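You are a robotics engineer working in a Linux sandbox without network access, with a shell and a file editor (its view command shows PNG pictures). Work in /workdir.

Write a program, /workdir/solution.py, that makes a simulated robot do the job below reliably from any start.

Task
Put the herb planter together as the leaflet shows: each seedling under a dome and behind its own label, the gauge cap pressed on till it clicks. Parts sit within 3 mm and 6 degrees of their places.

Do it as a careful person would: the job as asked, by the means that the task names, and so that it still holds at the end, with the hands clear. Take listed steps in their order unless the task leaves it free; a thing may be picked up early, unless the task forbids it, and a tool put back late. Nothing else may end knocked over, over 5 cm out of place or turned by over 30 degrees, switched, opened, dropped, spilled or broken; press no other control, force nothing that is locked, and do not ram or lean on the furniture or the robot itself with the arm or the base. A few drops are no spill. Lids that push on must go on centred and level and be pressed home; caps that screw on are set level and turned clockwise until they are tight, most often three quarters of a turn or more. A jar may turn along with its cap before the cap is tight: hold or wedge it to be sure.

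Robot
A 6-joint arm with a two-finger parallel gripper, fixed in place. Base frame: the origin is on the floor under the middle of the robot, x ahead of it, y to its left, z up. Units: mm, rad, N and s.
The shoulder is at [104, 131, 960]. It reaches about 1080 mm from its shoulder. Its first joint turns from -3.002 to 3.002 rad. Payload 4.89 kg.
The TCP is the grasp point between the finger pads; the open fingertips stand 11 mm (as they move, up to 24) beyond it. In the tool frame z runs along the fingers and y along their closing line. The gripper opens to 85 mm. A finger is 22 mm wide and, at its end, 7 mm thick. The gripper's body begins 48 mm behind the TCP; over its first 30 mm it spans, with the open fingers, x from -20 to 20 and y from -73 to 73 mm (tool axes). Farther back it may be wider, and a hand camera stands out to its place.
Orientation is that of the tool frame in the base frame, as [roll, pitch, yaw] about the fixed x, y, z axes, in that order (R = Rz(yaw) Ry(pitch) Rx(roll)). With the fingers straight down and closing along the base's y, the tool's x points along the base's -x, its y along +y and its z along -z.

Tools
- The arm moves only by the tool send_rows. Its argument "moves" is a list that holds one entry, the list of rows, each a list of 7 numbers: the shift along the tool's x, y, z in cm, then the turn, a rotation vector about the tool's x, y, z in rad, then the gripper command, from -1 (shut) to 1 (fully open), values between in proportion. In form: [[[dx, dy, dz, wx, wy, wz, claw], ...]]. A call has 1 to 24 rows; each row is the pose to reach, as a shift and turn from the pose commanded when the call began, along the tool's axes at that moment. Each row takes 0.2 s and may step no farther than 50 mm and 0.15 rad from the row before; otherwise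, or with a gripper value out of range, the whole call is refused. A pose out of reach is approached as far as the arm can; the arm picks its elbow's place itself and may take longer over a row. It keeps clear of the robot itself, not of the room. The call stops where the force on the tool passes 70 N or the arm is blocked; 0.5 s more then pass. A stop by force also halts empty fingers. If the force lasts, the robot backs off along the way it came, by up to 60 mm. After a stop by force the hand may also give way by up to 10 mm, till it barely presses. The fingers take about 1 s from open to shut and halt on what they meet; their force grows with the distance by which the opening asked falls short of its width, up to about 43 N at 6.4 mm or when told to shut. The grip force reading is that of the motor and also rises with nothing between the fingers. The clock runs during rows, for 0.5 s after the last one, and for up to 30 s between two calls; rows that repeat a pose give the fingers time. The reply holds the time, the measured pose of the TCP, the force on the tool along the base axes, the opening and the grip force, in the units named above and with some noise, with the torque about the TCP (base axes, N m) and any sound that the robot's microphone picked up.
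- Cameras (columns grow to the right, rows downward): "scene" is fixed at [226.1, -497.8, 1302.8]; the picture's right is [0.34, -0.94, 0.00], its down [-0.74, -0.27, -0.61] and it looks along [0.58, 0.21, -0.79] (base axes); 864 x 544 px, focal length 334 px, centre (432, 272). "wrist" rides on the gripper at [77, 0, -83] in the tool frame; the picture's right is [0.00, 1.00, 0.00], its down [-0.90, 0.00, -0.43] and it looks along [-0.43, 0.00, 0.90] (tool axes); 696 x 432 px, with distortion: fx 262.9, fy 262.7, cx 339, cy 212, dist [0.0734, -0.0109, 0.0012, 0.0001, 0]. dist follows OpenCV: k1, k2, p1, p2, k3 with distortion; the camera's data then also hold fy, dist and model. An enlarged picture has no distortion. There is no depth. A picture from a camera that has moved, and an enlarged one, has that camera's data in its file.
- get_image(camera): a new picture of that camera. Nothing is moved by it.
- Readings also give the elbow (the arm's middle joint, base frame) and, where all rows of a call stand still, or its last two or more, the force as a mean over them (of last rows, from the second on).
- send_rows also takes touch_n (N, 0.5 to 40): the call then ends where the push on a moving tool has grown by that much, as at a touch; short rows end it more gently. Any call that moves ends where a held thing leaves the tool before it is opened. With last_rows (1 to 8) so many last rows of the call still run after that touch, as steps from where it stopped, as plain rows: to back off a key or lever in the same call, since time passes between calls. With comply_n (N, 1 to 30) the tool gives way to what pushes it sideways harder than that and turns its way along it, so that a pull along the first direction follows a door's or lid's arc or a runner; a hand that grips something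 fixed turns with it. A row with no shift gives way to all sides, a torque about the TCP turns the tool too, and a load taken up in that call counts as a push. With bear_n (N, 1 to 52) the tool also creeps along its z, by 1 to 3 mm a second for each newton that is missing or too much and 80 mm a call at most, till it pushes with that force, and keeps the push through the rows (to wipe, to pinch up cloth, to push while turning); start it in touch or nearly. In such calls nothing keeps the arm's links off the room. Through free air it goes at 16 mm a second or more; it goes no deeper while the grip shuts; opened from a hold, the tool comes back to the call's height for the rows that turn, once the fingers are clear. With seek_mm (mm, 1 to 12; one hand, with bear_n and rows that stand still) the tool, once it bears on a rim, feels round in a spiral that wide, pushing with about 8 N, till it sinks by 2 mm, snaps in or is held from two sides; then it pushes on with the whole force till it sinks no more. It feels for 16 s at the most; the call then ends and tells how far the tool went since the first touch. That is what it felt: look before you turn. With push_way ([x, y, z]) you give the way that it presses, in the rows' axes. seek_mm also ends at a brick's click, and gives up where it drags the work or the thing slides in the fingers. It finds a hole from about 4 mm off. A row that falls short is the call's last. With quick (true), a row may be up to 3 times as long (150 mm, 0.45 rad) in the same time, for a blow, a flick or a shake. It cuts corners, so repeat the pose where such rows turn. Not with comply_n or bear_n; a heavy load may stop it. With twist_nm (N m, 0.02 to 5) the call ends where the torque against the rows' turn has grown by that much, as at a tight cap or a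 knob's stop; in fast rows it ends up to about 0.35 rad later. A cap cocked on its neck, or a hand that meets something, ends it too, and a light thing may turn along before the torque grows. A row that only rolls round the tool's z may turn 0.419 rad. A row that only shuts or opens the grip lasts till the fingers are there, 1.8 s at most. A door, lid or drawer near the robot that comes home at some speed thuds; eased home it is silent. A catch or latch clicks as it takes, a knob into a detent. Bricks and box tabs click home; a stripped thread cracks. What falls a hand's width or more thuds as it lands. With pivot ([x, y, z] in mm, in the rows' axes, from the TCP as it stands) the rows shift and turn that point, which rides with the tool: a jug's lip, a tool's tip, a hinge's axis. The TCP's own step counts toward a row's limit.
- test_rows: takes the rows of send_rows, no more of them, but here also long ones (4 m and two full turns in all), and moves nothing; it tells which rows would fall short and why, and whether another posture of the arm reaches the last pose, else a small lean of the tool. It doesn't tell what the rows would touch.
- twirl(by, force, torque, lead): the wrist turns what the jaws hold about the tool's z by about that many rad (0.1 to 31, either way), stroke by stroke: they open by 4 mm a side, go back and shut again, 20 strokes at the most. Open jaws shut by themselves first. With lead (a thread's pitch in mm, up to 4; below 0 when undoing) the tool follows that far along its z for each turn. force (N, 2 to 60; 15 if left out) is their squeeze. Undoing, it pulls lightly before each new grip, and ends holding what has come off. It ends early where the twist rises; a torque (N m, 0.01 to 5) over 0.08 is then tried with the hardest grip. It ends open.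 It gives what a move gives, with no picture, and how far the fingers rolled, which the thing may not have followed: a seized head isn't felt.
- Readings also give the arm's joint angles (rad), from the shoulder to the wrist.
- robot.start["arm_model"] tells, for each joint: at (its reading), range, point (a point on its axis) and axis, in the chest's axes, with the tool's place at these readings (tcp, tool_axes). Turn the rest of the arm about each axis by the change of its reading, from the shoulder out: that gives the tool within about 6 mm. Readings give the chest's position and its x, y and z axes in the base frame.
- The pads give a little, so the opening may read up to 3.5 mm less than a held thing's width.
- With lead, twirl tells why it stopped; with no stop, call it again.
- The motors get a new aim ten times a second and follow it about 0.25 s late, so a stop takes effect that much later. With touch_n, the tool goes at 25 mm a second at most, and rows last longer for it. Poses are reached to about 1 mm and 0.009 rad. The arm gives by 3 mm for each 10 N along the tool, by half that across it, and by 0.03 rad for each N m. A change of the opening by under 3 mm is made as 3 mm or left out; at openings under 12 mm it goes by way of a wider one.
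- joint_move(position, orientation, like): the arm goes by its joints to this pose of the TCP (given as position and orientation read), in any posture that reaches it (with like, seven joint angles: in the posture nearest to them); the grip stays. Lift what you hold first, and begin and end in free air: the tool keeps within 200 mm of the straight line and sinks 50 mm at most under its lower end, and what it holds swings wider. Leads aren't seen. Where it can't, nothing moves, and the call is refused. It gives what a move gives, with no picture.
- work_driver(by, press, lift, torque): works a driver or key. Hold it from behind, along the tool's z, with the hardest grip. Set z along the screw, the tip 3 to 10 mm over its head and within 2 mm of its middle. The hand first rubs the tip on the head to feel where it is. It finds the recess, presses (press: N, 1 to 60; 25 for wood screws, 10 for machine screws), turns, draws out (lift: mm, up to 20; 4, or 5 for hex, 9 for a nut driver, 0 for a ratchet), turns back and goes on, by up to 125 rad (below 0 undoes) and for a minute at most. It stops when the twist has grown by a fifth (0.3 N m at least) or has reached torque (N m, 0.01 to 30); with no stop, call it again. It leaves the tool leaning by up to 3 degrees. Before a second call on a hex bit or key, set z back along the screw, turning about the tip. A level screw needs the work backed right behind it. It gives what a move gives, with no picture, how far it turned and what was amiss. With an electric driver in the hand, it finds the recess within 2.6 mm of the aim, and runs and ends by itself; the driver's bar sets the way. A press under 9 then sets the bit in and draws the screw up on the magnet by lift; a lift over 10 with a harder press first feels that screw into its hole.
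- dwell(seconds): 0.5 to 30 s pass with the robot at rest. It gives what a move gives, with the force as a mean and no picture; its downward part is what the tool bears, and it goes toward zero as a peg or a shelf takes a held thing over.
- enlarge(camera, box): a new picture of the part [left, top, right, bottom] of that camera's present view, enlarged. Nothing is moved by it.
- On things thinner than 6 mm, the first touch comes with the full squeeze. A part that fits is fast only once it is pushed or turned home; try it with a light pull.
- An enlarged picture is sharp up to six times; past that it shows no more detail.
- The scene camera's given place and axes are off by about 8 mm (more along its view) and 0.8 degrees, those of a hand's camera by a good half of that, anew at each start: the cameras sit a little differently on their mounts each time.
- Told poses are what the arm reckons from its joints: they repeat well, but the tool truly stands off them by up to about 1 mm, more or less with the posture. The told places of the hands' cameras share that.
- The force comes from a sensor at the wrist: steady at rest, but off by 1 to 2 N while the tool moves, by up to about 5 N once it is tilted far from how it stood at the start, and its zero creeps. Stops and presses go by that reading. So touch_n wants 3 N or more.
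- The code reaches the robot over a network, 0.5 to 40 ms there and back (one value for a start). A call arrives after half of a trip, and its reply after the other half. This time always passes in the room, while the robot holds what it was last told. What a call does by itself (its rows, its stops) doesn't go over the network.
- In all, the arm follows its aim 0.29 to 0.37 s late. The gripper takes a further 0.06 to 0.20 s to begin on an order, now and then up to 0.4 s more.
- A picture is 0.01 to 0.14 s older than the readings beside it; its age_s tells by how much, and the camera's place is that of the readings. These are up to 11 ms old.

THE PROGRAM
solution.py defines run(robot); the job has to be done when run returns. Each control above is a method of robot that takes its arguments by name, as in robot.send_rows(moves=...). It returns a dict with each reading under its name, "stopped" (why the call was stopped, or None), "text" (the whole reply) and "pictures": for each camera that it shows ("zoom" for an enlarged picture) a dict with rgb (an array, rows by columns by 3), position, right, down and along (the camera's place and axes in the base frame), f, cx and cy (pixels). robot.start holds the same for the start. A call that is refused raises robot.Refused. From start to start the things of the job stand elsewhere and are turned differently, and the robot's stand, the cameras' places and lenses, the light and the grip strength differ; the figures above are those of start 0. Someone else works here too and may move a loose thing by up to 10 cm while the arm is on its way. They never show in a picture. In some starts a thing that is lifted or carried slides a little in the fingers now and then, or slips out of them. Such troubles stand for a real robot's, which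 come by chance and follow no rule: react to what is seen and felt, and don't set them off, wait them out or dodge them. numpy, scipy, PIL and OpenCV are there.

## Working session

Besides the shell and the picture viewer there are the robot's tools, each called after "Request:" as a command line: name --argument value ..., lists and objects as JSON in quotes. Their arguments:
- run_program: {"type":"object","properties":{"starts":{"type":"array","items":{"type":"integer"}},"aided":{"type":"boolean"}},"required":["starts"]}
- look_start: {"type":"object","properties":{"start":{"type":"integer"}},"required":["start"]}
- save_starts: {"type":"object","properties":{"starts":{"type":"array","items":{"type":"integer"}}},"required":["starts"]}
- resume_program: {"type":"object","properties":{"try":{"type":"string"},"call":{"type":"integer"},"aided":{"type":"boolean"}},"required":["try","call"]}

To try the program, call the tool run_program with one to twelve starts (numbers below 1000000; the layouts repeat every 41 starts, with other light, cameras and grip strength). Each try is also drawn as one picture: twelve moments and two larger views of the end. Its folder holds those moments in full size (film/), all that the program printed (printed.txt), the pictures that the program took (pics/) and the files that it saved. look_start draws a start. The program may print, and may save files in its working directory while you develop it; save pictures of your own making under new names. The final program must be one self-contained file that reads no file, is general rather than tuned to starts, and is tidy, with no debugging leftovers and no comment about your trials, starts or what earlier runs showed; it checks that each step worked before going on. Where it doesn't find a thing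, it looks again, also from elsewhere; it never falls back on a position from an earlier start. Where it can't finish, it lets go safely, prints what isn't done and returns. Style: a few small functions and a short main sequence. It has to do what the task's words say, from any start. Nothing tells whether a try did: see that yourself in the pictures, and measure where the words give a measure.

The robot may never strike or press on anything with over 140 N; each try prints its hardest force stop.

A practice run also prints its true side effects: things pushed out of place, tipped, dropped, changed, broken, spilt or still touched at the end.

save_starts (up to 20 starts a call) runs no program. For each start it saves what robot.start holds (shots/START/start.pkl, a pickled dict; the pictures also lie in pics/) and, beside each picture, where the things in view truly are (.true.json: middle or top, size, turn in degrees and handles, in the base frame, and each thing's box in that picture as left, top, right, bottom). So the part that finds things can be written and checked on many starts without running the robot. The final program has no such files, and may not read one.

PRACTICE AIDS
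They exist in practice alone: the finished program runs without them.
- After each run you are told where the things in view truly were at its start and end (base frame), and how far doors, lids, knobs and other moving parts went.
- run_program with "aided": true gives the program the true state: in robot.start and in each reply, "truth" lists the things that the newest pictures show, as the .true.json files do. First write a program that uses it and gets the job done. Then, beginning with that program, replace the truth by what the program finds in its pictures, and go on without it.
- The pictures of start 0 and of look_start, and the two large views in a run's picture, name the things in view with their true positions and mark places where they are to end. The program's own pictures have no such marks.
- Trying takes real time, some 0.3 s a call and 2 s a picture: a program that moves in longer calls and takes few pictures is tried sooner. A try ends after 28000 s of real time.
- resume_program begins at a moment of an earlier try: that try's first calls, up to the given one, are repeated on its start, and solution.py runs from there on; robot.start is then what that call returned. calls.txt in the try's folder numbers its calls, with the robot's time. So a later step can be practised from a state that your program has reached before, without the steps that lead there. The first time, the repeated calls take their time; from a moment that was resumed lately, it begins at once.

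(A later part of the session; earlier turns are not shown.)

Request:
run_program --starts '[1,2,6,7,10,12,14,62,69,82,85,90]' --aided true

```text
start 1: the program ran to its end; ended at 1494 s after 810 calls; force stops 0; side effects: none; picture: runs/063_start1/film.png
truly, at the start (base frame, mm): planter deck middle [501.0, -230.0, 750.0], turned -133.0 degrees; planter pot middle [1098.0, -183.0, 769.0], turned -127.0 degrees; basil seedling middle [838.0, -71.0, 791.0], turned -145.0 degrees; basil label middle [419.0, -628.0, 774.0], turned -121.0 degrees; seedling dome middle [448.0, -430.0, 777.0], turned -123.0 degrees; planter pot middle [677.0, -94.0, 769.0], turned 153.0 degrees; purple basil seedling middle [779.0, -112.0, 791.0], turned -145.0 degrees; purple basil label middle [497.0, -500.0, 774.0], turned -121.0 degrees; seedling dome middle [346.0, -487.0, 777.0], turned -133.0 degrees; planter pot middle [962.0, -140.0, 769.0], turned -19.0 degrees; chive seedling middle [898.0, -30.0, 794.0], turned -145.0 degrees; chive label middle [458.0, -564.0, 774.0], turned -121.0 degrees; seedling dome middle [284.0, -587.0, 777.0], turned 171.0 degrees; gauge tube middle [527.0, -559.0, 794.0], turned -121.0 degrees; gauge float middle [485.0, -627.0, 803.0], turned -121.0 degrees; gauge cap middle [331.0, -360.0, 767.0], turned -107.0 degrees
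truly, at the end (base frame, mm): planter deck middle [633.0, -321.0, 808.0], turned -135.0 degrees; planter pot middle [615.0, -360.0, 786.0], turned -113.0 degrees; basil seedling middle [718.0, -258.0, 807.0], turned -163.0 degrees; basil label middle [681.0, -222.0, 828.0], turned -135.0 degrees; seedling dome middle [717.0, -258.0, 844.0], turned -99.0 degrees; planter pot middle [717.0, -258.0, 786.0], turned -176.0 degrees; purple basil seedling middle [667.0, -309.0, 807.0], turned 95.0 degrees; purple basil label middle [630.0, -273.0, 828.0], turned -135.0 degrees; seedling dome middle [666.0, -309.0, 844.0], turned -95.0 degrees; planter pot middle [667.0, -309.0, 786.0], turned -81.0 degrees; chive seedling middle [615.0, -360.0, 810.0], turned 179.0 degrees; chive label middle [579.0, -323.0, 828.0], turned -135.0 degrees; seedling dome middle [615.0, -360.0, 844.0], turned -153.0 degrees; gauge tube middle [568.0, -408.0, 790.0], turned -136.0 degrees; gauge float middle [568.0, -408.0, 804.0], turned -105.0 degrees; gauge cap middle [568.0, -408.0, 853.0], turned -142.0 degrees
[50] Stopped short, as the deck slipped out of the fingers.
[126] Stopped short, as the pot slipped out of the fingers.
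[231] Stopped short, as the pot is not where it was.
[375] Stopped short, as the purple basil seedling is not seen in the fingers.
[613] Stopped short, as the dome slipped out of the fingers.
[810] The planter is put together.

start 2: the program ran to its end; ended at 1572 s after 886 calls; force stops 0; side effects: none; picture: runs/063_start2/film.png
truly, at the start (base frame, mm): planter deck middle [650.0, -251.0, 750.0], turned -134.0 degrees; planter pot middle [789.0, -86.0, 769.0], turned 168.0 degrees; basil seedling middle [986.0, -186.0, 791.0], turned -143.0 degrees; basil label middle [539.0, -682.0, 774.0], turned -152.0 degrees; seedling dome middle [573.0, -489.0, 777.0], turned -136.0 degrees; planter pot middle [896.0, -30.0, 769.0], turned 40.0 degrees; purple basil seedling middle [929.0, -230.0, 791.0], turned -143.0 degrees; purple basil label middle [671.0, -611.0, 774.0], turned -152.0 degrees; seedling dome middle [473.0, -516.0, 777.0], turned -143.0 degrees; planter pot middle [1017.0, 46.0, 769.0], turned 119.0 degrees; chive seedling middle [1044.0, -143.0, 794.0], turned -143.0 degrees; chive label middle [605.0, -647.0, 774.0], turned -152.0 degrees; seedling dome middle [423.0, -600.0, 777.0], turned 15.0 degrees; gauge tube middle [667.0, -677.0, 794.0], turned -152.0 degrees; gauge float middle [596.0, -715.0, 803.0], turned -152.0 degrees; gauge cap middle [454.0, -418.0, 752.0], turned 120.0 degrees
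truly, at the end (base frame, mm): planter deck middle [738.0, -358.0, 808.0], turned -135.0 degrees; planter pot middle [822.0, -294.0, 786.0], turned 180.0 degrees; basil seedling middle [822.0, -294.0, 807.0], turned -176.0 degrees; basil label middle [785.0, -259.0, 828.0], turned -135.0 degrees; seedling dome middle [822.0, -295.0, 844.0], turned -121.0 degrees; planter pot middle [771.0, -346.0, 786.0], turned -57.0 degrees; purple basil seedling middle [770.0, -346.0, 807.0], turned -157.0 degrees; purple basil label middle [734.0, -310.0, 828.0], turned -135.0 degrees; seedling dome middle [770.0, -346.0, 844.0], turned -118.0 degrees; planter pot middle [720.0, -396.0, 786.0], turned 77.0 degrees; chive seedling middle [720.0, -395.0, 810.0], turned 102.0 degrees; chive label middle [683.0, -361.0, 828.0], turned -135.0 degrees; seedling dome middle [720.0, -395.0, 844.0], turned 40.0 degrees; gauge tube middle [672.0, -445.0, 790.0], turned -135.0 degrees; gauge float middle [672.0, -444.0, 804.0], turned -136.0 degrees; gauge cap middle [672.0, -445.0, 853.0], turned 120.0 degrees
[76] Stopped short, as the deck slipped out of the fingers.
[162] Stopped short, as the pot slipped out of the fingers.
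[276] Stopped short, as the basil seedling is not seen in the fingers.
[404] Stopped short, as the chive seedling is not seen in the fingers.
[479] Stopped short, as the chive seedling is not where it was.
[544] Stopped short, as the chive seedling is not where it was.
[886] The planter is put together.

start 6: the program ran to its end; ended at 1438 s after 774 calls; force stops 0; side effects: none; picture: runs/063_start6/film.png
truly, at the start (base frame, mm): planter deck middle [500.0, -240.0, 750.0], turned -130.0 degrees; planter pot middle [813.0, -38.0, 769.0], turned -160.0 degrees; basil seedling middle [852.0, -176.0, 791.0], turned -135.0 degrees; basil label middle [338.0, -686.0, 774.0], turned -135.0 degrees; seedling dome middle [454.0, -487.0, 777.0], turned -130.0 degrees; planter pot middle [679.0, -41.0, 769.0], turned 158.0 degrees; purple basil seedling middle [800.0, -226.0, 791.0], turned -135.0 degrees; purple basil label middle [445.0, -580.0, 774.0], turned -135.0 degrees; seedling dome middle [358.0, -552.0, 777.0], turned -159.0 degrees; planter pot middle [718.0, -134.0, 769.0], turned 155.0 degrees; chive seedling middle [903.0, -125.0, 794.0], turned -135.0 degrees; chive label middle [392.0, -633.0, 774.0], turned -135.0 degrees; seedling dome middle [198.0, -506.0, 777.0], turned -137.0 degrees; gauge tube middle [460.0, -645.0, 794.0], turned -135.0 degrees; gauge float middle [403.0, -701.0, 803.0], turned -135.0 degrees; gauge cap middle [389.0, -439.0, 752.0], turned 171.0 degrees
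truly, at the end (base frame, mm): planter deck middle [597.0, -356.0, 808.0], turned -135.0 degrees; planter pot middle [578.0, -394.0, 786.0], turned 119.0 degrees; basil seedling middle [682.0, -293.0, 807.0], turned -170.0 degrees; basil label middle [647.0, -258.0, 828.0], turned -135.0 degrees; seedling dome middle [681.0, -294.0, 844.0], turned -104.0 degrees; planter pot middle [629.0, -343.0, 786.0], turned 170.0 degrees; purple basil seedling middle [629.0, -342.0, 807.0], turned -148.0 degrees; purple basil label middle [595.0, -307.0, 828.0], turned -135.0 degrees; seedling dome middle [630.0, -343.0, 844.0], turned -157.0 degrees; planter pot middle [681.0, -293.0, 786.0], turned 170.0 degrees; chive seedling middle [578.0, -394.0, 810.0], turned -162.0 degrees; chive label middle [542.0, -358.0, 828.0], turned 45.0 degrees; seedling dome middle [579.0, -394.0, 844.0], turned -86.0 degrees; gauge tube middle [531.0, -443.0, 790.0], turned -139.0 degrees; gauge float middle [531.0, -442.0, 804.0], turned -119.0 degrees; gauge cap middle [531.0, -442.0, 853.0], turned 155.0 degrees
[170] Stopped short, as the pot slipped out of the fingers.
[473] Stopped short, as the dome slipped out of the fingers.
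[574] Stopped short, as the dome slipped out of the fingers.
[706] Stopped short, as the chive label slipped out of the fingers.
[774] The planter is put together.

start 7: the program ran to its end; ended at 1451 s after 788 calls; force stops 0; side effects: none; picture: runs/063_start7/film.png
truly, at the start (base frame, mm): planter deck middle [436.0, -224.0, 750.0], turned -145.0 degrees; planter pot middle [682.0, -130.0, 769.0], turned 168.0 degrees; basil seedling middle [833.0, -213.0, 791.0], turned -141.0 degrees; basil label middle [378.0, -636.0, 774.0], turned -161.0 degrees; seedling dome middle [407.0, -452.0, 777.0], turned -155.0 degrees; planter pot middle [638.0, -24.0, 769.0], turned 138.0 degrees; purple basil seedling middle [777.0, -258.0, 791.0], turned -141.0 degrees; purple basil label middle [520.0, -588.0, 774.0], turned -161.0 degrees; seedling dome middle [302.0, -465.0, 777.0], turned -136.0 degrees; planter pot middle [819.0, -27.0, 769.0], turned 67.0 degrees; chive seedling middle [889.0, -167.0, 794.0], turned -141.0 degrees; chive label middle [449.0, -612.0, 774.0], turned -161.0 degrees; seedling dome middle [256.0, -553.0, 777.0], turned -128.0 degrees; gauge tube middle [505.0, -652.0, 794.0], turned -161.0 degrees; gauge float middle [430.0, -678.0, 803.0], turned -161.0 degrees; gauge cap middle [308.0, -373.0, 767.0], turned -142.0 degrees
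truly, at the end (base frame, mm): planter deck middle [562.0, -321.0, 808.0], turned -135.0 degrees; planter pot middle [645.0, -257.0, 786.0], turned -167.0 degrees; seedling dome middle [645.0, -257.0, 844.0], turned -123.0 degrees; planter pot middle [594.0, -307.0, 786.0], turned 73.0 degrees; purple basil seedling middle [595.0, -306.0, 807.0], turned -153.0 degrees; purple basil label middle [558.0, -272.0, 828.0], turned -135.0 degrees; seedling dome middle [594.0, -308.0, 844.0], turned -102.0 degrees; planter pot middle [544.0, -358.0, 786.0], turned 1.0 degrees; chive seedling middle [545.0, -358.0, 810.0], turned -166.0 degrees; chive label middle [509.0, -323.0, 828.0], turned -135.0 degrees; seedling dome middle [211.0, -566.0, 764.0], turned -78.0 degrees; gauge tube middle [497.0, -407.0, 790.0], turned -135.0 degrees; gauge float middle [497.0, -408.0, 804.0], turned -149.0 degrees; gauge cap middle [497.0, -407.0, 853.0], turned -92.0 degrees; planter trough middle [561.0, -321.0, 775.0], turned -135.0 degrees; label holder middle [459.0, -640.0, 758.0], turned -161.0 degrees
[210] Stopped short, as the gauge float slipped out of the fingers.
[412] Stopped short, as the dome slipped out of the fingers.
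[460] Stopped short, as the fingers were blocked on their way to the dome.
[520] Stopped short, as the arm did not get through (None).
[577] Stopped short, as the arm did not get through (None).
[584] Stopped: SKIP right dome
[627] Stopped short, as the basil label slipped out of the fingers.
[703] Stopped short, as the purple basil label slipped out of the fingers.
[788] The planter is put together.

start 10: the program ran to its end; ended at 1960 s after 983 calls; force stops 0; side effects: planter dome3 on the floor; picture: runs/063_start10/film.png
truly, at the start (base frame, mm): planter deck middle [596.0, -133.0, 750.0], turned -135.0 degrees; planter pot middle [1050.0, -145.0, 769.0], turned 139.0 degrees; basil seedling middle [946.0, -92.0, 791.0], turned -136.0 degrees; basil label middle [498.0, -581.0, 774.0], turned -125.0 degrees; seedling dome middle [493.0, -298.0, 777.0], turned -136.0 degrees; planter pot middle [825.0, -1.0, 769.0], turned 116.0 degrees; purple basil seedling middle [894.0, -142.0, 791.0], turned -136.0 degrees; purple basil label middle [584.0, -458.0, 774.0], turned -125.0 degrees; seedling dome middle [473.0, -451.0, 777.0], turned -149.0 degrees; planter pot middle [806.0, -348.0, 769.0], turned -3.0 degrees; chive seedling middle [998.0, -42.0, 794.0], turned -136.0 degrees; chive label middle [541.0, -520.0, 774.0], turned -125.0 degrees; seedling dome middle [380.0, -435.0, 777.0], turned -114.0 degrees; gauge tube middle [610.0, -519.0, 794.0], turned -125.0 degrees; gauge float middle [564.0, -585.0, 803.0], turned -125.0 degrees; gauge cap middle [518.0, -399.0, 767.0], turned -162.0 degrees
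truly, at the end (base frame, mm): planter deck middle [704.0, -251.0, 808.0], turned -135.0 degrees; planter pot middle [684.0, -289.0, 786.0], turned 103.0 degrees; basil seedling middle [787.0, -187.0, 807.0], turned -149.0 degrees; seedling dome middle [786.0, -187.0, 844.0], turned -20.0 degrees; planter pot middle [736.0, -238.0, 786.0], turned 120.0 degrees; purple basil seedling middle [735.0, -238.0, 807.0], turned -152.0 degrees; purple basil label middle [701.0, -202.0, 828.0], turned -134.0 degrees; seedling dome middle [736.0, -238.0, 844.0], turned -128.0 degrees; planter pot middle [786.0, -187.0, 786.0], turned 31.0 degrees; chive seedling middle [684.0, -289.0, 810.0], turned -152.0 degrees; chive label middle [650.0, -253.0, 828.0], turned -134.0 degrees; seedling dome middle [210.0, 330.0, 24.0], turned -176.0 degrees; gauge tube middle [637.0, -337.0, 790.0], turned -115.0 degrees; gauge float middle [637.0, -337.0, 804.0], turned -98.0 degrees; gauge cap middle [637.0, -337.0, 853.0], turned -67.0 degrees; planter trough middle [703.0, -250.0, 775.0], turned -135.0 degrees
[85] Stopped short, as the pot slipped out of the fingers.
[310] Stopped short, as the gauge float slipped out of the fingers.
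[439] Stopped short, as the dome slipped out of the fingers.
[566] Stopped short, as the dome slipped out of the fingers.
[688] Stopped short, as no grasp reaches the dome.
[815] Stopped short, as the fingers were blocked on their way to the dome.
[880] Stopped short, as no grasp reaches the dome.
[881] Stopped: SKIP right dome
[983] The planter is put together.

start 12: the program ran to its end; ended at 1953 s after 1115 calls; force stops 0; side effects: none; picture: runs/063_start12/film.png
truly, at the start (base frame, mm): planter deck middle [571.0, -213.0, 750.0], turned -135.0 degrees; planter pot middle [1045.0, -235.0, 769.0], turned -58.0 degrees; basil seedling middle [941.0, -143.0, 791.0], turned -135.0 degrees; basil label middle [454.0, -626.0, 774.0], turned -138.0 degrees; seedling dome middle [526.0, -460.0, 777.0], turned -142.0 degrees; planter pot middle [959.0, 5.0, 769.0], turned 81.0 degrees; purple basil seedling middle [890.0, -194.0, 791.0], turned -135.0 degrees; purple basil label middle [566.0, -527.0, 774.0], turned -138.0 degrees; seedling dome middle [395.0, -450.0, 777.0], turned -116.0 degrees; planter pot middle [872.0, -71.0, 769.0], turned 76.0 degrees; chive seedling middle [991.0, -92.0, 794.0], turned -135.0 degrees; chive label middle [510.0, -576.0, 774.0], turned -138.0 degrees; seedling dome middle [471.0, -509.0, 777.0], turned -130.0 degrees; gauge tube middle [577.0, -592.0, 794.0], turned -138.0 degrees; gauge float middle [517.0, -645.0, 803.0], turned -138.0 degrees; gauge cap middle [458.0, -424.0, 767.0], turned -120.0 degrees
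truly, at the end (base frame, mm): planter deck middle [704.0, -321.0, 808.0], turned -135.0 degrees; planter pot middle [737.0, -309.0, 786.0], turned 49.0 degrees; basil seedling middle [788.0, -258.0, 807.0], turned -156.0 degrees; basil label middle [752.0, -221.0, 828.0], turned -134.0 degrees; seedling dome middle [787.0, -258.0, 844.0], turned -117.0 degrees; planter pot middle [685.0, -359.0, 786.0], turned 86.0 degrees; purple basil seedling middle [737.0, -309.0, 807.0], turned -149.0 degrees; purple basil label middle [701.0, -272.0, 828.0], turned -134.0 degrees; seedling dome middle [685.0, -360.0, 844.0], turned -90.0 degrees; planter pot middle [787.0, -257.0, 786.0], turned 80.0 degrees; chive seedling middle [685.0, -360.0, 810.0], turned -124.0 degrees; chive label middle [649.0, -324.0, 828.0], turned 45.0 degrees; seedling dome middle [737.0, -308.0, 844.0], turned 159.0 degrees; gauge tube middle [636.0, -410.0, 790.0], turned -116.0 degrees; gauge float middle [640.0, -407.0, 803.0], turned -117.0 degrees; gauge cap middle [650.0, -399.0, 851.0], turned -77.0 degrees
[134] Stopped short, as the basil seedling is not seen in the fingers.
[262] Stopped short, as the chive seedling is not seen in the fingers.
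[521] Stopped short, as the dome slipped out of the fingers.
[702] Stopped short, as the chive label slipped out of the fingers.
[829] Stopped short, as the chive label does not go in.
[912] Stopped short, as the arm did not get through (stopped in row 10: the force on the tool changed by as much as was asked; the commanded pose now lies on the row's line, as far along as the tool got).
[952] Stopped short, as the arm did not get through (stopped in row 11: the force on the tool changed by as much as was asked; the commanded pose now lies on the row's line, as far along as the tool got).
[993] Stopped short, as the arm did not get through (stopped in row 10: the force on the tool changed by as much as was asked; the commanded pose now lies on the row's line, as far along as the tool got).
[1034] Stopped short, as the arm did not get through (stopped in row 11: the force on the tool changed by as much as was asked; the commanded pose now lies on the row's line, as far along as the tool got).
[1074] Stopped short, as the arm did not get through (stopped in row 10: the force on the tool changed by as much as was asked; the commanded pose now lies on the row's line, as far along as the tool got).
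[1114] Stopped short, as the arm did not get through (stopped in row 10: the force on the tool changed by as much as was asked; the commanded pose now lies on the row's line, as far along as the tool got).
[1115] The planter is put together.

start 14: the program ran to its end; ended at 1116 s after 654 calls; force stops 0; side effects: none; picture: runs/063_start14/film.png
truly, at the start (base frame, mm): planter deck middle [582.0, -217.0, 750.0], turned -136.0 degrees; planter pot middle [898.0, 42.0, 769.0], turned -31.0 degrees; basil seedling middle [893.0, -262.0, 791.0], turned -132.0 degrees; basil label middle [361.0, -703.0, 774.0], turned -139.0 degrees; seedling dome middle [424.0, -398.0, 777.0], turned -146.0 degrees; planter pot middle [764.0, -232.0, 769.0], turned 137.0 degrees; purple basil seedling middle [846.0, -316.0, 791.0], turned -132.0 degrees; purple basil label middle [475.0, -605.0, 774.0], turned -139.0 degrees; seedling dome middle [319.0, -518.0, 777.0], turned -152.0 degrees; planter pot middle [789.0, -136.0, 769.0], turned 0.0 degrees; chive seedling middle [941.0, -209.0, 794.0], turned -132.0 degrees; chive label middle [418.0, -654.0, 774.0], turned -139.0 degrees; seedling dome middle [348.0, -603.0, 777.0], turned -136.0 degrees; gauge tube middle [485.0, -670.0, 794.0], turned -139.0 degrees; gauge float middle [424.0, -723.0, 803.0], turned -139.0 degrees; gauge cap middle [454.0, -491.0, 767.0], turned -152.0 degrees
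truly, at the end (base frame, mm): planter deck middle [633.0, -391.0, 808.0], turned -135.0 degrees; planter pot middle [614.0, -431.0, 786.0], turned -95.0 degrees; basil seedling middle [716.0, -327.0, 807.0], turned -158.0 degrees; basil label middle [681.0, -291.0, 828.0], turned -136.0 degrees; seedling dome middle [717.0, -328.0, 844.0], turned -121.0 degrees; planter pot middle [717.0, -327.0, 786.0], turned 41.0 degrees; purple basil seedling middle [667.0, -378.0, 807.0], turned -162.0 degrees; purple basil label middle [630.0, -342.0, 828.0], turned -135.0 degrees; seedling dome middle [666.0, -378.0, 844.0], turned -117.0 degrees; planter pot middle [666.0, -378.0, 786.0], turned -69.0 degrees; chive seedling middle [614.0, -431.0, 810.0], turned -153.0 degrees; chive label middle [578.0, -393.0, 828.0], turned -136.0 degrees; seedling dome middle [614.0, -431.0, 844.0], turned -100.0 degrees; gauge tube middle [566.0, -476.0, 790.0], turned -144.0 degrees; gauge float middle [566.0, -477.0, 804.0], turned -125.0 degrees; gauge cap middle [566.0, -476.0, 853.0], turned -160.0 degrees
[80] Stopped short, as the pot is not where it was.
[223] Stopped short, as the purple basil seedling is not seen in the fingers.
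[561] Stopped short, as the purple basil label slipped out of the fingers.
[654] The planter is put together.

start 62: the program ran to its end; ended at 651 s after 400 calls; force stops 0; side effects: none; picture: runs/063_start62/film.png
truly, at the start (base frame, mm): planter deck middle [631.0, -261.0, 750.0], turned -129.0 degrees; planter pot middle [1062.0, -340.0, 769.0], turned -132.0 degrees; basil seedling middle [1000.0, -123.0, 791.0], turned -130.0 degrees; basil label middle [466.0, -639.0, 774.0], turned -139.0 degrees; seedling dome middle [517.0, -462.0, 777.0], turned -130.0 degrees; planter pot middle [876.0, -30.0, 769.0], turned -178.0 degrees; purple basil seedling middle [954.0, -178.0, 791.0], turned -130.0 degrees; purple basil label middle [578.0, -540.0, 774.0], turned -139.0 degrees; seedling dome middle [439.0, -495.0, 777.0], turned -114.0 degrees; planter pot middle [763.0, -97.0, 769.0], turned -123.0 degrees; chive seedling middle [1046.0, -67.0, 794.0], turned -130.0 degrees; chive label middle [522.0, -590.0, 774.0], turned -139.0 degrees; seedling dome middle [360.0, -559.0, 777.0], turned -115.0 degrees; gauge tube middle [589.0, -605.0, 794.0], turned -139.0 degrees; gauge float middle [529.0, -658.0, 803.0], turned -139.0 degrees; gauge cap middle [417.0, -403.0, 752.0], turned 147.0 degrees
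truly, at the end (base frame, mm): planter deck middle [740.0, -357.0, 808.0], turned -135.0 degrees; planter pot middle [771.0, -344.0, 786.0], turned -97.0 degrees; basil seedling middle [822.0, -293.0, 807.0], turned 179.0 degrees; basil label middle [788.0, -257.0, 828.0], turned -135.0 degrees; seedling dome middle [823.0, -294.0, 844.0], turned -106.0 degrees; planter pot middle [721.0, -395.0, 786.0], turned 107.0 degrees; purple basil seedling middle [771.0, -343.0, 807.0], turned -140.0 degrees; purple basil label middle [737.0, -308.0, 828.0], turned -135.0 degrees; seedling dome middle [771.0, -343.0, 844.0], turned -89.0 degrees; planter pot middle [822.0, -293.0, 786.0], turned -106.0 degrees; chive seedling middle [721.0, -395.0, 810.0], turned -162.0 degrees; chive label middle [686.0, -359.0, 828.0], turned -135.0 degrees; seedling dome middle [721.0, -395.0, 844.0], turned -91.0 degrees; gauge tube middle [673.0, -444.0, 790.0], turned -120.0 degrees; gauge float middle [673.0, -444.0, 804.0], turned -121.0 degrees; gauge cap middle [673.0, -444.0, 853.0], turned 137.0 degrees
[400] The planter is put together.

start 69: the program ran to its end; ended at 630 s after 390 calls; force stops 0; side effects: none; picture: runs/063_start69/film.png
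truly, at the start (base frame, mm): planter deck middle [580.0, -228.0, 750.0], turned -142.0 degrees; planter pot middle [751.0, -60.0, 769.0], turned 92.0 degrees; basil seedling middle [895.0, -125.0, 791.0], turned -143.0 degrees; basil label middle [441.0, -622.0, 774.0], turned -138.0 degrees; seedling dome middle [514.0, -459.0, 777.0], turned -132.0 degrees; planter pot middle [1060.0, -333.0, 769.0], turned -126.0 degrees; purple basil seedling middle [837.0, -168.0, 791.0], turned -143.0 degrees; purple basil label middle [552.0, -521.0, 774.0], turned -138.0 degrees; seedling dome middle [460.0, -512.0, 777.0], turned -150.0 degrees; planter pot middle [832.0, -376.0, 769.0], turned -44.0 degrees; chive seedling middle [953.0, -82.0, 794.0], turned -143.0 degrees; chive label middle [497.0, -571.0, 774.0], turned -138.0 degrees; seedling dome middle [352.0, -458.0, 777.0], turned -169.0 degrees; gauge tube middle [564.0, -586.0, 794.0], turned -138.0 degrees; gauge float middle [505.0, -640.0, 803.0], turned -138.0 degrees; gauge cap middle [436.0, -425.0, 752.0], turned 177.0 degrees
truly, at the end (base frame, mm): planter deck middle [704.0, -321.0, 808.0], turned -135.0 degrees; planter pot middle [736.0, -309.0, 786.0], turned 106.0 degrees; basil seedling middle [786.0, -258.0, 807.0], turned -148.0 degrees; basil label middle [752.0, -221.0, 828.0], turned -135.0 degrees; seedling dome middle [787.0, -259.0, 844.0], turned -97.0 degrees; planter pot middle [687.0, -360.0, 786.0], turned -117.0 degrees; purple basil seedling middle [736.0, -309.0, 807.0], turned -170.0 degrees; purple basil label middle [700.0, -273.0, 828.0], turned -135.0 degrees; seedling dome middle [736.0, -310.0, 844.0], turned -125.0 degrees; planter pot middle [787.0, -258.0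, 786.0], turned -19.0 degrees; chive seedling middle [686.0, -360.0, 810.0], turned 179.0 degrees; chive label middle [650.0, -324.0, 828.0], turned -134.0 degrees; seedling dome middle [687.0, -360.0, 844.0], turned -143.0 degrees; gauge tube middle [637.0, -408.0, 790.0], turned -122.0 degrees; gauge float middle [637.0, -408.0, 804.0], turned -113.0 degrees; gauge cap middle [637.0, -408.0, 853.0], turned 152.0 degrees
[390] The planter is put together.

start 82: the program ran to its end; ended at 621 s after 382 calls; force stops 0; side effects: none; picture: runs/063_start82/film.png
truly, at the start (base frame, mm): planter deck middle [453.0, -204.0, 750.0], turned -134.0 degrees; planter pot middle [706.0, 83.0, 769.0], turned 31.0 degrees; basil seedling middle [802.0, -15.0, 791.0], turned -134.0 degrees; basil label middle [322.0, -583.0, 774.0], turned -147.0 degrees; seedling dome middle [401.0, -404.0, 777.0], turned -148.0 degrees; planter pot middle [605.0, -47.0, 769.0], turned -144.0 degrees; purple basil seedling middle [752.0, -67.0, 791.0], turned -134.0 degrees; purple basil label middle [448.0, -501.0, 774.0], turned -147.0 degrees; seedling dome middle [329.0, -460.0, 777.0], turned -133.0 degrees; planter pot middle [718.0, -345.0, 769.0], turned 99.0 degrees; chive seedling middle [852.0, 37.0, 794.0], turned -134.0 degrees; chive label middle [385.0, -542.0, 774.0], turned -147.0 degrees; seedling dome middle [240.0, -441.0, 777.0], turned -131.0 degrees; gauge tube middle [449.0, -567.0, 794.0], turned -147.0 degrees; gauge float middle [382.0, -611.0, 803.0], turned -147.0 degrees; gauge cap middle [344.0, -347.0, 767.0], turned -137.0 degrees
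truly, at the end (base frame, mm): planter deck middle [597.0, -287.0, 808.0], turned -135.0 degrees; planter pot middle [579.0, -324.0, 786.0], turned -45.0 degrees; basil seedling middle [681.0, -222.0, 807.0], turned -158.0 degrees; basil label middle [645.0, -187.0, 828.0], turned -135.0 degrees; seedling dome middle [680.0, -223.0, 844.0], turned -124.0 degrees; planter pot middle [630.0, -274.0, 786.0], turned 150.0 degrees; purple basil seedling middle [630.0, -274.0, 807.0], turned -146.0 degrees; purple basil label middle [593.0, -237.0, 828.0], turned -136.0 degrees; seedling dome middle [630.0, -274.0, 844.0], turned -98.0 degrees; planter pot middle [680.0, -223.0, 786.0], turned 133.0 degrees; chive seedling middle [579.0, -325.0, 810.0], turned -168.0 degrees; chive label middle [543.0, -288.0, 828.0], turned -135.0 degrees; seedling dome middle [578.0, -324.0, 844.0], turned -96.0 degrees; gauge tube middle [531.0, -372.0, 790.0], turned -121.0 degrees; gauge float middle [531.0, -373.0, 804.0], turned -131.0 degrees; gauge cap middle [531.0, -372.0, 853.0], turned 178.0 degrees
[382] The planter is put together.

start 85: the program ran to its end; ended at 725 s after 441 calls; force stops 0; side effects: none; picture: runs/063_start85/film.png
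truly, at the start (base frame, mm): planter deck middle [636.0, -187.0, 750.0], turned -134.0 degrees; planter pot middle [823.0, -7.0, 769.0], turned 35.0 degrees; basil seedling middle [839.0, -190.0, 791.0], turned -138.0 degrees; basil label middle [365.0, -730.0, 774.0], turned -126.0 degrees; seedling dome middle [429.0, -405.0, 777.0], turned 111.0 degrees; planter pot middle [903.0, -272.0, 769.0], turned -33.0 degrees; purple basil seedling middle [786.0, -237.0, 791.0], turned -138.0 degrees; purple basil label middle [453.0, -609.0, 774.0], turned -126.0 degrees; seedling dome middle [376.0, -572.0, 777.0], turned 109.0 degrees; planter pot middle [679.0, -536.0, 769.0], turned -124.0 degrees; chive seedling middle [893.0, -142.0, 794.0], turned -138.0 degrees; chive label middle [409.0, -670.0, 774.0], turned -126.0 degrees; seedling dome middle [279.0, -508.0, 777.0], turned -100.0 degrees; gauge tube middle [478.0, -671.0, 794.0], turned -126.0 degrees; gauge float middle [430.0, -735.0, 803.0], turned -126.0 degrees; gauge cap middle [390.0, -466.0, 767.0], turned -157.0 degrees
truly, at the end (base frame, mm): planter deck middle [632.0, -393.0, 808.0], turned -135.0 degrees; planter pot middle [613.0, -433.0, 786.0], turned -30.0 degrees; basil seedling middle [716.0, -328.0, 807.0], turned -165.0 degrees; basil label middle [679.0, -294.0, 828.0], turned -135.0 degrees; seedling dome middle [715.0, -329.0, 844.0], turned 136.0 degrees; planter pot middle [716.0, -329.0, 786.0], turned -3.0 degrees; purple basil seedling middle [666.0, -380.0, 807.0], turned -147.0 degrees; purple basil label middle [629.0, -344.0, 828.0], turned -136.0 degrees; seedling dome middle [665.0, -380.0, 844.0], turned 134.0 degrees; planter pot middle [666.0, -380.0, 786.0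], turned -158.0 degrees; chive seedling middle [612.0, -433.0, 810.0], turned -162.0 degrees; chive label middle [578.0, -395.0, 828.0], turned -135.0 degrees; seedling dome middle [612.0, -433.0, 844.0], turned -65.0 degrees; gauge tube middle [566.0, -479.0, 790.0], turned -141.0 degrees; gauge float middle [565.0, -479.0, 804.0], turned -111.0 degrees; gauge cap middle [566.0, -479.0, 853.0], turned -91.0 degrees
[347] Stopped short, as the purple basil label slipped out of the fingers.
[441] The planter is put together.

start 90: the program ran to its end; ended at 1050 s after 628 calls; force stops 0; side effects: none; picture: runs/063_start90/film.png
truly, at the start (base frame, mm): planter deck middle [520.0, -286.0, 750.0], turned -132.0 degrees; planter pot middle [893.0, -91.0, 769.0], turned 161.0 degrees; basil seedling middle [901.0, -218.0, 791.0], turned -136.0 degrees; basil label middle [407.0, -701.0, 774.0], turned -133.0 degrees; seedling dome middle [478.0, -523.0, 777.0], turned -112.0 degrees; planter pot middle [690.0, -117.0, 769.0], turned 149.0 degrees; purple basil seedling middle [849.0, -267.0, 791.0], turned -136.0 degrees; purple basil label middle [509.0, -590.0, 774.0], turned -133.0 degrees; seedling dome middle [350.0, -536.0, 777.0], turned -116.0 degrees; planter pot middle [982.0, -446.0, 769.0], turned 88.0 degrees; chive seedling middle [953.0, -168.0, 794.0], turned -136.0 degrees; chive label middle [458.0, -645.0, 774.0], turned -133.0 degrees; seedling dome middle [393.0, -608.0, 777.0], turned -102.0 degrees; gauge tube middle [526.0, -654.0, 794.0], turned -133.0 degrees; gauge float middle [472.0, -713.0, 803.0], turned -133.0 degrees; gauge cap middle [427.0, -443.0, 767.0], turned -148.0 degrees
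truly, at the end (base frame, mm): planter deck middle [633.0, -391.0, 808.0], turned -135.0 degrees; planter pot middle [615.0, -429.0, 786.0], turned 98.0 degrees; basil seedling middle [716.0, -327.0, 807.0], turned -161.0 degrees; basil label middle [682.0, -292.0, 828.0], turned -135.0 degrees; seedling dome middle [716.0, -327.0, 844.0], turned -85.0 degrees; planter pot middle [715.0, -327.0, 786.0], turned 84.0 degrees; purple basil seedling middle [666.0, -378.0, 807.0], turned -150.0 degrees; purple basil label middle [630.0, -342.0, 828.0], turned -135.0 degrees; seedling dome middle [666.0, -378.0, 844.0], turned -83.0 degrees; planter pot middle [666.0, -378.0, 786.0], turned 122.0 degrees; chive seedling middle [616.0, -430.0, 810.0], turned -165.0 degrees; chive label middle [579.0, -393.0, 828.0], turned -135.0 degrees; seedling dome middle [615.0, -429.0, 844.0], turned -75.0 degrees; gauge tube middle [567.0, -478.0, 790.0], turned -99.0 degrees; gauge float middle [567.0, -478.0, 804.0], turned -108.0 degrees; gauge cap middle [567.0, -478.0, 853.0], turned -123.0 degrees
[99] Stopped short, as the pot is not where it was.
[587] Stopped short, as the basil label is out of its seat.
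[628] The planter is put together.
```

```bash
cd /workdir; cp -r src tmp/src_v11; grep -h GAUGE runs/063_*/log.txt | cut -c1-130; echo; grep -n -A200 "PLACE chive label" runs/063_start12/log.txt | grep -v "  > " | head -75 | cut -c1-190
```

```text
   GAUGE [-1.  -0.2 -0.2] tilt 0.1 m0.62 ERR [0.1 0.9] -0.2 tilt 0 | tube ERR [-0.5  0. ] 0.0 tilt 0 call 575
   GAUGE [-0.6  0.5 -1.2] tilt 0.1 m0.62 ERR [-0.7  1.2] -0.2 tilt 0 | tube ERR [-1.6  1.1] 0.0 tilt 0 call 596
   GAUGE [-0.6  0.5 -1. ] tilt 0.3 m0.62 ERR [-0.7  1.4] -0.0 tilt 0 | tube ERR [-1.5  1.3] 0.0 tilt 0 call 810
   GAUGE [-0.2 -0.2  0.1] tilt 0.1 m0.61 ERR [ 1.2 -0. ] 0.1 tilt 0 | tube ERR [ 1.2 -0.4] 0.0 tilt 0 call 404
   GAUGE [-0.3  0.  -1. ] tilt 0.3 m0.62 ERR [ 1.4 -0.2] -0.0 tilt 0 | tube ERR [ 1.2 -0.4] 0.0 tilt 0 call 423
   GAUGE [0.  0.1 0.3] tilt 0.2 m0.61 ERR [ 1.7 -0.9] 0.4 tilt 0 | tube ERR [ 1.5 -0.9] 0.0 tilt 0 call 457
   GAUGE [ 0.   0.1 -0.6] tilt 0.1 m0.61 ERR [ 1.6 -0.9] 0.4 tilt 0 | tube ERR [ 1.5 -0.9] 0.0 tilt 0 call 478
   GAUGE [-13.2  -2.4  -2.4] tilt 13.3 m0.53 ERR [ 0.9 -1. ] 4.4 tilt 15 | tube ERR [4.4 0.8] 1.0 tilt 15 call 905
   GAUGE [-14.5   1.8  -2.9] tilt 16.4 m0.60 ERR [ 1.9 -1. ] 5.2 tilt 16 | tube ERR [3.4 1.9] 1.0 tilt 16 call 945
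   GAUGE [-14.7   2.5  -2.8] tilt 17.0 m0.57 ERR [ 1.8 -0.3] 5.4 tilt 17 | tube ERR [3.6 1.9] 2.0 tilt 17 call 986
   GAUGE [-14.9   2.1  -3.2] tilt 17.0 m0.58 ERR [ 1.7 -0.5] 5.0 tilt 17 | tube ERR [3.7 1.2] 2.0 tilt 17 call 1027
   GAUGE [-15.1   2.4  -3.2] tilt 17.3 m0.58 ERR [ 1.9 -0.7] 5.0 tilt 17 | tube ERR [3.5 1.2] 2.0 tilt 17 call 1067
   GAUGE [-15.1   2.4  -3.3] tilt 17.1 m0.58 ERR [ 1.7 -0.4] 4.9 tilt 17 | tube ERR [3.3 1.4] 2.0 tilt 17 call 1107
   GAUGE [-1.  -0.6 -0. ] tilt 0.5 m0.57 ERR [0.3 0.7] -0.0 tilt 0 | tube ERR [-0.1 -0.5] 0.0 tilt 0 call 415
   GAUGE [-1.1 -1.  -1. ] tilt 0.2 m0.58 ERR [-0.1  1.1] -0.0 tilt 0 | tube ERR [-0.2 -0.5] 0.0 tilt 0 call 433
   GAUGE [-0.8 -1.1 -1. ] tilt 0.2 m0.58 ERR [0. 1.] -0.0 tilt 0 | tube ERR [ 0.2 -0.4] 0.0 tilt 0 call 654
   GAUGE [ 0.2 -0.1 -0. ] tilt 1.1 m0.63 ERR [0.2 0.2] -0.0 tilt 1 | tube ERR [-0.7  2.3] 0.0 tilt 1 call 700
   GAUGE [ 0.4  0.8 -1. ] tilt 0.4 m0.63 ERR [-0.3  0.2] 0.0 tilt 0 | tube ERR [-0.7  2. ] 0.0 tilt 0 call 719
   GAUGE [ 0.2  1.  -1.2] tilt 0.1 m0.63 ERR [-0.4  0.5] -0.2 tilt 0 | tube ERR [-1.1  1.3] 0.0 tilt 0 call 886
   GAUGE [-0.2  0.9 -0. ] tilt 0.1 m0.59 ERR [ 0.3 -1.6] -0.0 tilt 0 | tube ERR [-0.5 -1.1] 0.0 tilt 0 call 413
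   GAUGE [-0.7  0.5 -0.7] tilt 0.2 m0.57 ERR [ 0.4 -1.1] 0.3 tilt 0 | tube ERR [-0.5 -1.4] 0.0 tilt 0 call 430
   GAUGE [-0.4 -0.1 -0.8] tilt 1.0 m0.57 ERR [ 0.4 -1. ] 0.2 tilt 1 | tube ERR [ 0.1 -0.4] 0.0 tilt 1 call 774
   GAUGE [-0.2 -3.2  0.5] tilt 4.0 m0.59 ERR [ 0.6 -0.9] 0.6 tilt 4 | tube ERR [-0.4 -0.4] -0.0 tilt 4 call 249
   GAUGE [-0.2  0.2  0.4] tilt 0.2 m0.58 ERR [ 0.2 -1.4] 0.4 tilt 0 | tube ERR [-0.2 -0.4] -0.0 tilt 0 call 267
   GAUGE [-0.2  0.7 -0.6] tilt 0.1 m0.58 ERR [ 0.3 -0.7] 0.4 tilt 0 | tube ERR [-0.4 -0.4] -0.0 tilt 0 call 284
   GAUGE [ 0.6  0.4 -1. ] tilt 0.5 m0.56 ERR [ 0.1 -0.8] 0.0 tilt 0 | tube ERR [ 0.2 -0.2] 0.0 tilt 0 call 400
   GAUGE [-0.1 -0.7 -0.1] tilt 0.4 m0.57 ERR [-0.6 -0.7] -0.1 tilt 0 | tube ERR [-0.2 -1.3] -0.0 tilt 0 call 249
   GAUGE [ 0.2 -0.1 -1.5] tilt 0.4 m0.57 ERR [-0.3 -0.1] -0.5 tilt 0 | tube ERR [-0.2 -0.1] -0.0 tilt 0 call 270
   GAUGE [ 0.4 -0.2 -1.5] tilt 0.4 m0.55 ERR [-0.3 -0.3] -0.5 tilt 0 | tube ERR [ 0.1 -0.3] -0.0 tilt 0 call 390
   GAUGE [-0.4 -2.1 -0.1] tilt 2.8 m0.62 ERR [ 0.4 -0.7] -0.0 tilt 3 | tube ERR [-1.4 -0.6] 0.0 tilt 3 call 306
   GAUGE [-0.   0.4 -0.3] tilt 0.7 m0.61 ERR [-0.2 -0.9] -0.3 tilt 1 | tube ERR [-1.5 -0.6] 0.0 tilt 1 call 324
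   GAUGE [-0.9  1.  -1.3] tilt 0.3 m0.60 ERR [-0.7 -1.1] -0.3 tilt 0 | tube ERR [-2.1 -1. ] 0.0 tilt 0 call 343
   GAUGE [-1.3 -0.4  0.2] tilt 0.1 m0.53 ERR [ 0.1 -0.7] 0.2 tilt 0 | tube ERR [-0.6 -1.9] -0.0 tilt 0 call 246
   GAUGE [-0.8 -0.1 -1. ] tilt 0.1 m0.53 ERR [-0.  -1.1] -0.0 tilt 0 | tube ERR [-0.6 -1.8] -0.0 tilt 0 call 264
   GAUGE [-1.1 -0.  -0.6] tilt 0.1 m0.53 ERR [ 0.  -0.9] 0.4 tilt 0 | tube ERR [-0.8 -1.8] 0.0 tilt 0 call 382
   GAUGE [-0.3 -0.4 -0.2] tilt 0.1 m0.59 ERR [-0.3  0.2] -0.2 tilt 0 | tube ERR [-0.2 -0.3] 0.0 tilt 0 call 247
   GAUGE [-0.4  0.  -1.5] tilt 0.2 m0.60 ERR [-0.1 -0. ] -0.5 tilt 0 | tube ERR [-0.4 -0.3] 0.0 tilt 0 call 266
   GAUGE [-0.2 -0.1 -1.5] tilt 0.1 m0.57 ERR [-0.   0.3] -0.5 tilt 0 | tube ERR [-0.1 -0. ] 0.0 tilt 0 call 441
   GAUGE [ 0.1 -3.4  1.3] tilt 4.6 m0.53 ERR [1.  1.3] 1.4 tilt 5 | tube ERR [-0.6  1.8] 0.0 tilt 5 call 343
   GAUGE [-0.4 -2.7  0.8] tilt 3.6 m0.56 ERR [0.1 0.8] 0.8 tilt 4 | tube ERR [-1.4  1.5] 0.0 tilt 4 call 361
   GAUGE [-0.6 -2.2  1. ] tilt 2.7 m0.54 ERR [0.5 0.3] 1.0 tilt 3 | tube ERR [-1.4  1.3] 0.0 tilt 3 call 379
   GAUGE [-0.6  0.2 -0.4] tilt 0.8 m0.52 ERR [0.5 0.4] 0.6 tilt 1 | tube ERR [-1.2  1.1] 0.0 tilt 1 call 411
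   GAUGE [-0.2  0.  -0.5] tilt 1.4 m0.51 ERR [-0.1  0.8] 0.5 tilt 1 | tube ERR [-0.4  0.6] 0.0 tilt 1 call 587
   GAUGE [-0.3 -0.2 -0.4] tilt 1.1 m0.51 ERR [-0.1  1.1] 0.6 tilt 1 | tube ERR [-0.3  0.7] 0.0 tilt 1 call 628

260:PLACE chive label call 685 t 1223.8
261-   examine chive label [ 512.  -576.1  774. ] m0.36 -> [ 512.2 -577.5  774.3] tilt 1 m0.57 #105 16s ERR [1.2 0.5] 0.3 tilt 0
262-   track chive label [ 512.8 -578.7  750.3] -136.84 moved [ 0.5 -0.9 -0. ] m0.66 #106  ERR [ 1.6 -0.4] 0.3 tilt 0
263-   track chive label [ 512.3 -578.7  750.3] -137.63 moved [-0.5 -0.   0. ] m0.63 #107  ERR [ 1.2 -0.4] 0.3 tilt 0
264-   tilt 10 roll 1.24 w 2.7 f 38.5
265-  INSERT call 701
266-      DROP injected chive label 80 call 701
267-   TROUBLE the chive label slipped out of the fingers
268-Stopped short, as the chive label slipped out of the fingers.
269-   strays chive label call 727 47s [ 509. -572.  785.]/0.42 [ 492. -572.  839.]/0.00 [ 514. -552.  844.]/0.00 [ 505. -562.  810.]/0.01 [ 512. -575.  773.]/0.42 [ 526. -559.  765.]/0.19
270-   examine chive label [ 509.3 -571.7  784.8] m0.42 -> [ 510.  -574.6  780.3] tilt 14 m0.57 #108 43s ERR [1.  0.4] 0.0 tilt 14
271-survey 126s mount [-4.2  2.5 -3.9] [ 0.6  7.1 -9.3] wb [101.9  99.3  98.9]
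274:PLACE chive label call 735 t 1324.4
275-   examine chive label [ 510.  -574.6  780.3] m0.57 -> [ 509.9 -574.7  780.3] tilt 14 m0.59 #109 29s ERR [0.9 0.3] 0.0 tilt 14
276-   track chive label [ 513.6 -580.   757. ] -138.12 moved [-0.4 -0.9  0. ] m0.54 #110  ERR [ 0.6 -0.6] 0.0 tilt 14
277-   track chive label [ 513.8 -580.1  757. ] -137.45 moved [ 0.2 -0.1  0. ] m0.68 #111  ERR [ 0.7 -0.7] 0.0 tilt 14
278-   tilt 10 roll 1.21 w 2.7 f 38.2
279-  INSERT call 751
280-      TILTED gauge tube [636.0, -409.0, 790.0] 17 -116.0 [745.0, 836.0]
281-      TILTED gauge float [639.0, -405.0, 803.0] 18 -117.0 [751.0, 856.0]
282-      TILTED gauge cap [647.0, -395.0, 851.0] 17 -76.0 [820.0, 882.0]
283-   hold foot(tool)  [ 0.6  1.6 -2.3] turn [-1.7  1.1  0.7] m0.65 w 2.7 #112  ERR [5.8 4.6] 8.1 tilt 32
284-   track deck [ 706.  -321.2  798. ] -134.61 moved [1.1 1.8 0. ] m0.64 #113  ERR [ 1.  -0.2] 0.0 tilt 0
285-      [758] stop: row 8: touch as was asked; the commanded [ 649.  -326.1  869.1] [0.9, -0.1, 0.1] 2.7
286-      [761] stop: row 6: touch as was asked; the commanded [ 649.  -324.7  869. ] [0.6, 0.1, 0.4] 2.7
287-      [764] stop: row 6: touch as was asked; the commanded [ 647.7 -325.9  869. ] [0.9, 0.6, 0.1] 2.7
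288-      [767] stop: row 6: touch as was asked; the commanded [ 648.3 -326.8  869. ] [1.2, -0.1, 0.3] 2.7
289-      [770] stop: row 6: touch as was asked; the commanded [ 650.  -327.   868.9] [0.8, 0.1, 0.2] 2.7
290-      [773] stop: row 6: touch as was asked; the commanded [ 650.3 -326.4  869. ] [0.8, 0.1, -0.2] 2.7
291-      [776] stop: row 6: touch as was asked; the commanded [ 649.5 -325.2  869.2] [0.3, -0.4, 0.6] 2.7
292-   hold foot(tool)  [ 0.6 -0.1  0. ] turn [-0.  1.  0.] m0.69 w 2.7 #114  ERR [6.  4.7] 8.5 tilt 33
293-   track deck [ 706.1 -321.3  798. ] -134.61 moved [ 0.  -0.1  0. ] m0.56 #115  ERR [ 1.1 -0.3] 0.0 tilt 0
294-      [784] stop: row 9: touch as was asked; the commanded [ 649.5 -325.9  868.6] [0.2, 0.0, -0.6] 2.7
295-      [787] stop: row 6: touch as was asked; the commanded [ 648.1 -324.5  868.7] [0.4, -0.4, -0.1] 2.7
296-      [790] stop: row 7: touch as was asked; the commanded [ 648.  -326.5  868.8] [0.3, -0.1, 0.1] 2.7
297-      [793] stop: row 6: touch as was asked; the commanded [ 649.2 -327.3  868.9] [0.1, -0.1, 0.4] 2.7
298-      [796] stop: row 7: touch as was asked; the commanded [ 650.5 -326.9  868.7] [0.8, 0.5, -0.5] 2.7
299-      [799] stop: row 6: touch as was asked; the commanded [ 651.4 -325.7  868.8] [1.0, -0.5, 0.0] 2.7
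300-      [802] stop: row 6: touch as was asked; the commanded [ 650.  -324.7  868.7] [0.3, -0.1, 0.1] 2.7
301-   hold foot(tool)  [ 0.6 -0.1  0.3] turn [0.  1.4 0. ] m0.66 w 2.7 #116  ERR [5.6 4.5] 8.5 tilt 35
302-   track deck [ 706.1 -321.1  798. ] -134.56 moved [0.1 0.2 0. ] m0.59 #117  ERR [ 1.1 -0.1] 0.0 tilt 0
303-      [810] stop: row 9: touch as was asked; the commanded [ 649.9 -325.   868.5] [0.9, -0.1, 0.1] 2.7
304-      [813] stop: row 7: touch as was asked; the commanded [ 647.2 -325.6  868.2] [0.8, -0.1, 0.0] 2.7
305-      [816] stop: row 7: touch as was asked; the commanded [ 648.4 -327.4  868.3] [0.5, -0.3, 0.5] 2.7
306-      [819] stop: row 7: touch as was asked; the commanded [ 650.5 -327.5  868.3] [1.0, 0.3, -0.2] 2.7
307-      [822] stop: row 7: touch as was asked; the commanded [ 651.8 -325.8  868.4] [0.8, -0.2, -0.4] 2.7
308-      [825] stop: row 7: touch as was asked; the commanded [ 651.6 -323.9  868.3] [1.3, 0.0, 0.3] 2.7
309-      [828] stop: row 7: touch as was asked; the commanded [ 649.4 -322.6  868.3] [0.3, -0.4, -0.1] 2.7
310-   TROUBLE the chive label does not go in
311-Stopped short, as the chive label does not go in.
312-      [835] stop: row 13: touch as was asked; the commande [ 502.4 -572.4  837.2] [0.4, -0.3, 0.7] 2.7
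313-   strays chive label call 862 36s [ 386. -636.  742.]/0.57 [ 385. -618.  760.]/0.28 [ 391. -589.  785.]/0.00 [ 430. -533.  846.]/0.00 [ 408. -477.  858.]/0.00 [ 422. -566.  816.]/0.00
314-   examine chive label [ 385.8 -636.5  741.8] m0.57 -> [ 384.6 -635.5  742. ] tilt 91 m0.71 #118 33s ERR [ 1.6 -0.5] 2.4 tilt 90
315-survey 105s mount [-4.2  2.5 -3.9] [ 0.6  7.1 -9.3] wb [101.9  99.3  98.9]
318:PLACE chive label call 871 t 1550.8
319-   examine chive label [ 384.6 -635.5  742. ] m0.71 -> [ 384.4 -635.2  742. ] tilt 91 m0.70 #119 16s ERR [ 1.4 -0.2] 2.5 tilt 90
320-   track chive label [ 400.3 -617.5  742.5] -39.45 moved [ 0.6 -0.9  0. ] m0.67 #120  ERR [ 2. -1.] 2.5 tilt 90
321-   track chive label [ 399.7 -617.5  742.5] -39.35 moved [-0.5 -0.   0. ] m0.66 #121  ERR [ 1.5 -1.1] 2.5 tilt 90
322-   tilt -50 roll 0.65 w 45.9 f 42.7
323-  INSERT call 887
324-   hold foot(tool)  [0.9 0.8 0.4] turn [-0.1  0.6 -0.5] m0.58 w 45.9 #122  ERR [ 2.  -0.5] 0.0 tilt 1
325-   track deck [ 704.7 -321.9  798. ] -134.45 moved [-1.4 -0.8  0. ] m0.51 #123  ERR [-0.3 -0.9] 0.0 tilt 0
326-      [894] stop: row 14: touch as was asked; the commande [ 632.5 -308.6  846.7] [1.4, 0.3, 2.5] 45.9
327-   in at [ 0.4 -0.5  0. ] seat [ 650.3 -324.5  804. ] [1.4, 0.3, 2.5]
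328-      TILTED gauge tube [635.0, -410.0, 791.0] 15 -116.0 [745.0, 836.0]
329-      TILTED gauge cap [646.0, -397.0, 851.0] 15 -76.0 [821.0, 882.0]
330-   track chive label [ 650.6 -325.8  804. ] 45.85 moved [ 0.3 -1.2  0. ] m0.59 #124  ERR [ 1.6 -0.8] 0.0 tilt 0
331-INSPECT call 897
332-   GAUGE [-13.2  -2.4  -2.4] tilt 13.3 m0.53 ERR [ 0.9 -1. ] 4.4 tilt 15 | tube ERR [4.4 0.8] 1.0 tilt 15 call 905
333-      [912] stop: row 10: touch as was asked; the commande [ 639.6 -409.1  898.7] [0.9, 0.6, 0.7] 42.1
334-    left dome [ 0.1 -0.1  0.4] [ 0.3 -0.1 18.7] 0.50
335-    middle dome [ 0.4 -0.6  0.2] [  -0.1    0.1 -130.7] 0.50
336-    right dome [0.8 0.  0.3] [ 0.  -0.6 19. ] 0.52
337-    basil label [-0.3  0.5 -0.4] [ 1.5 -0.5  0.1] 0.55
338-    purple basil label [-0.6  0.1 -0.1] [0.9 0.3 0.3] 0.59
```

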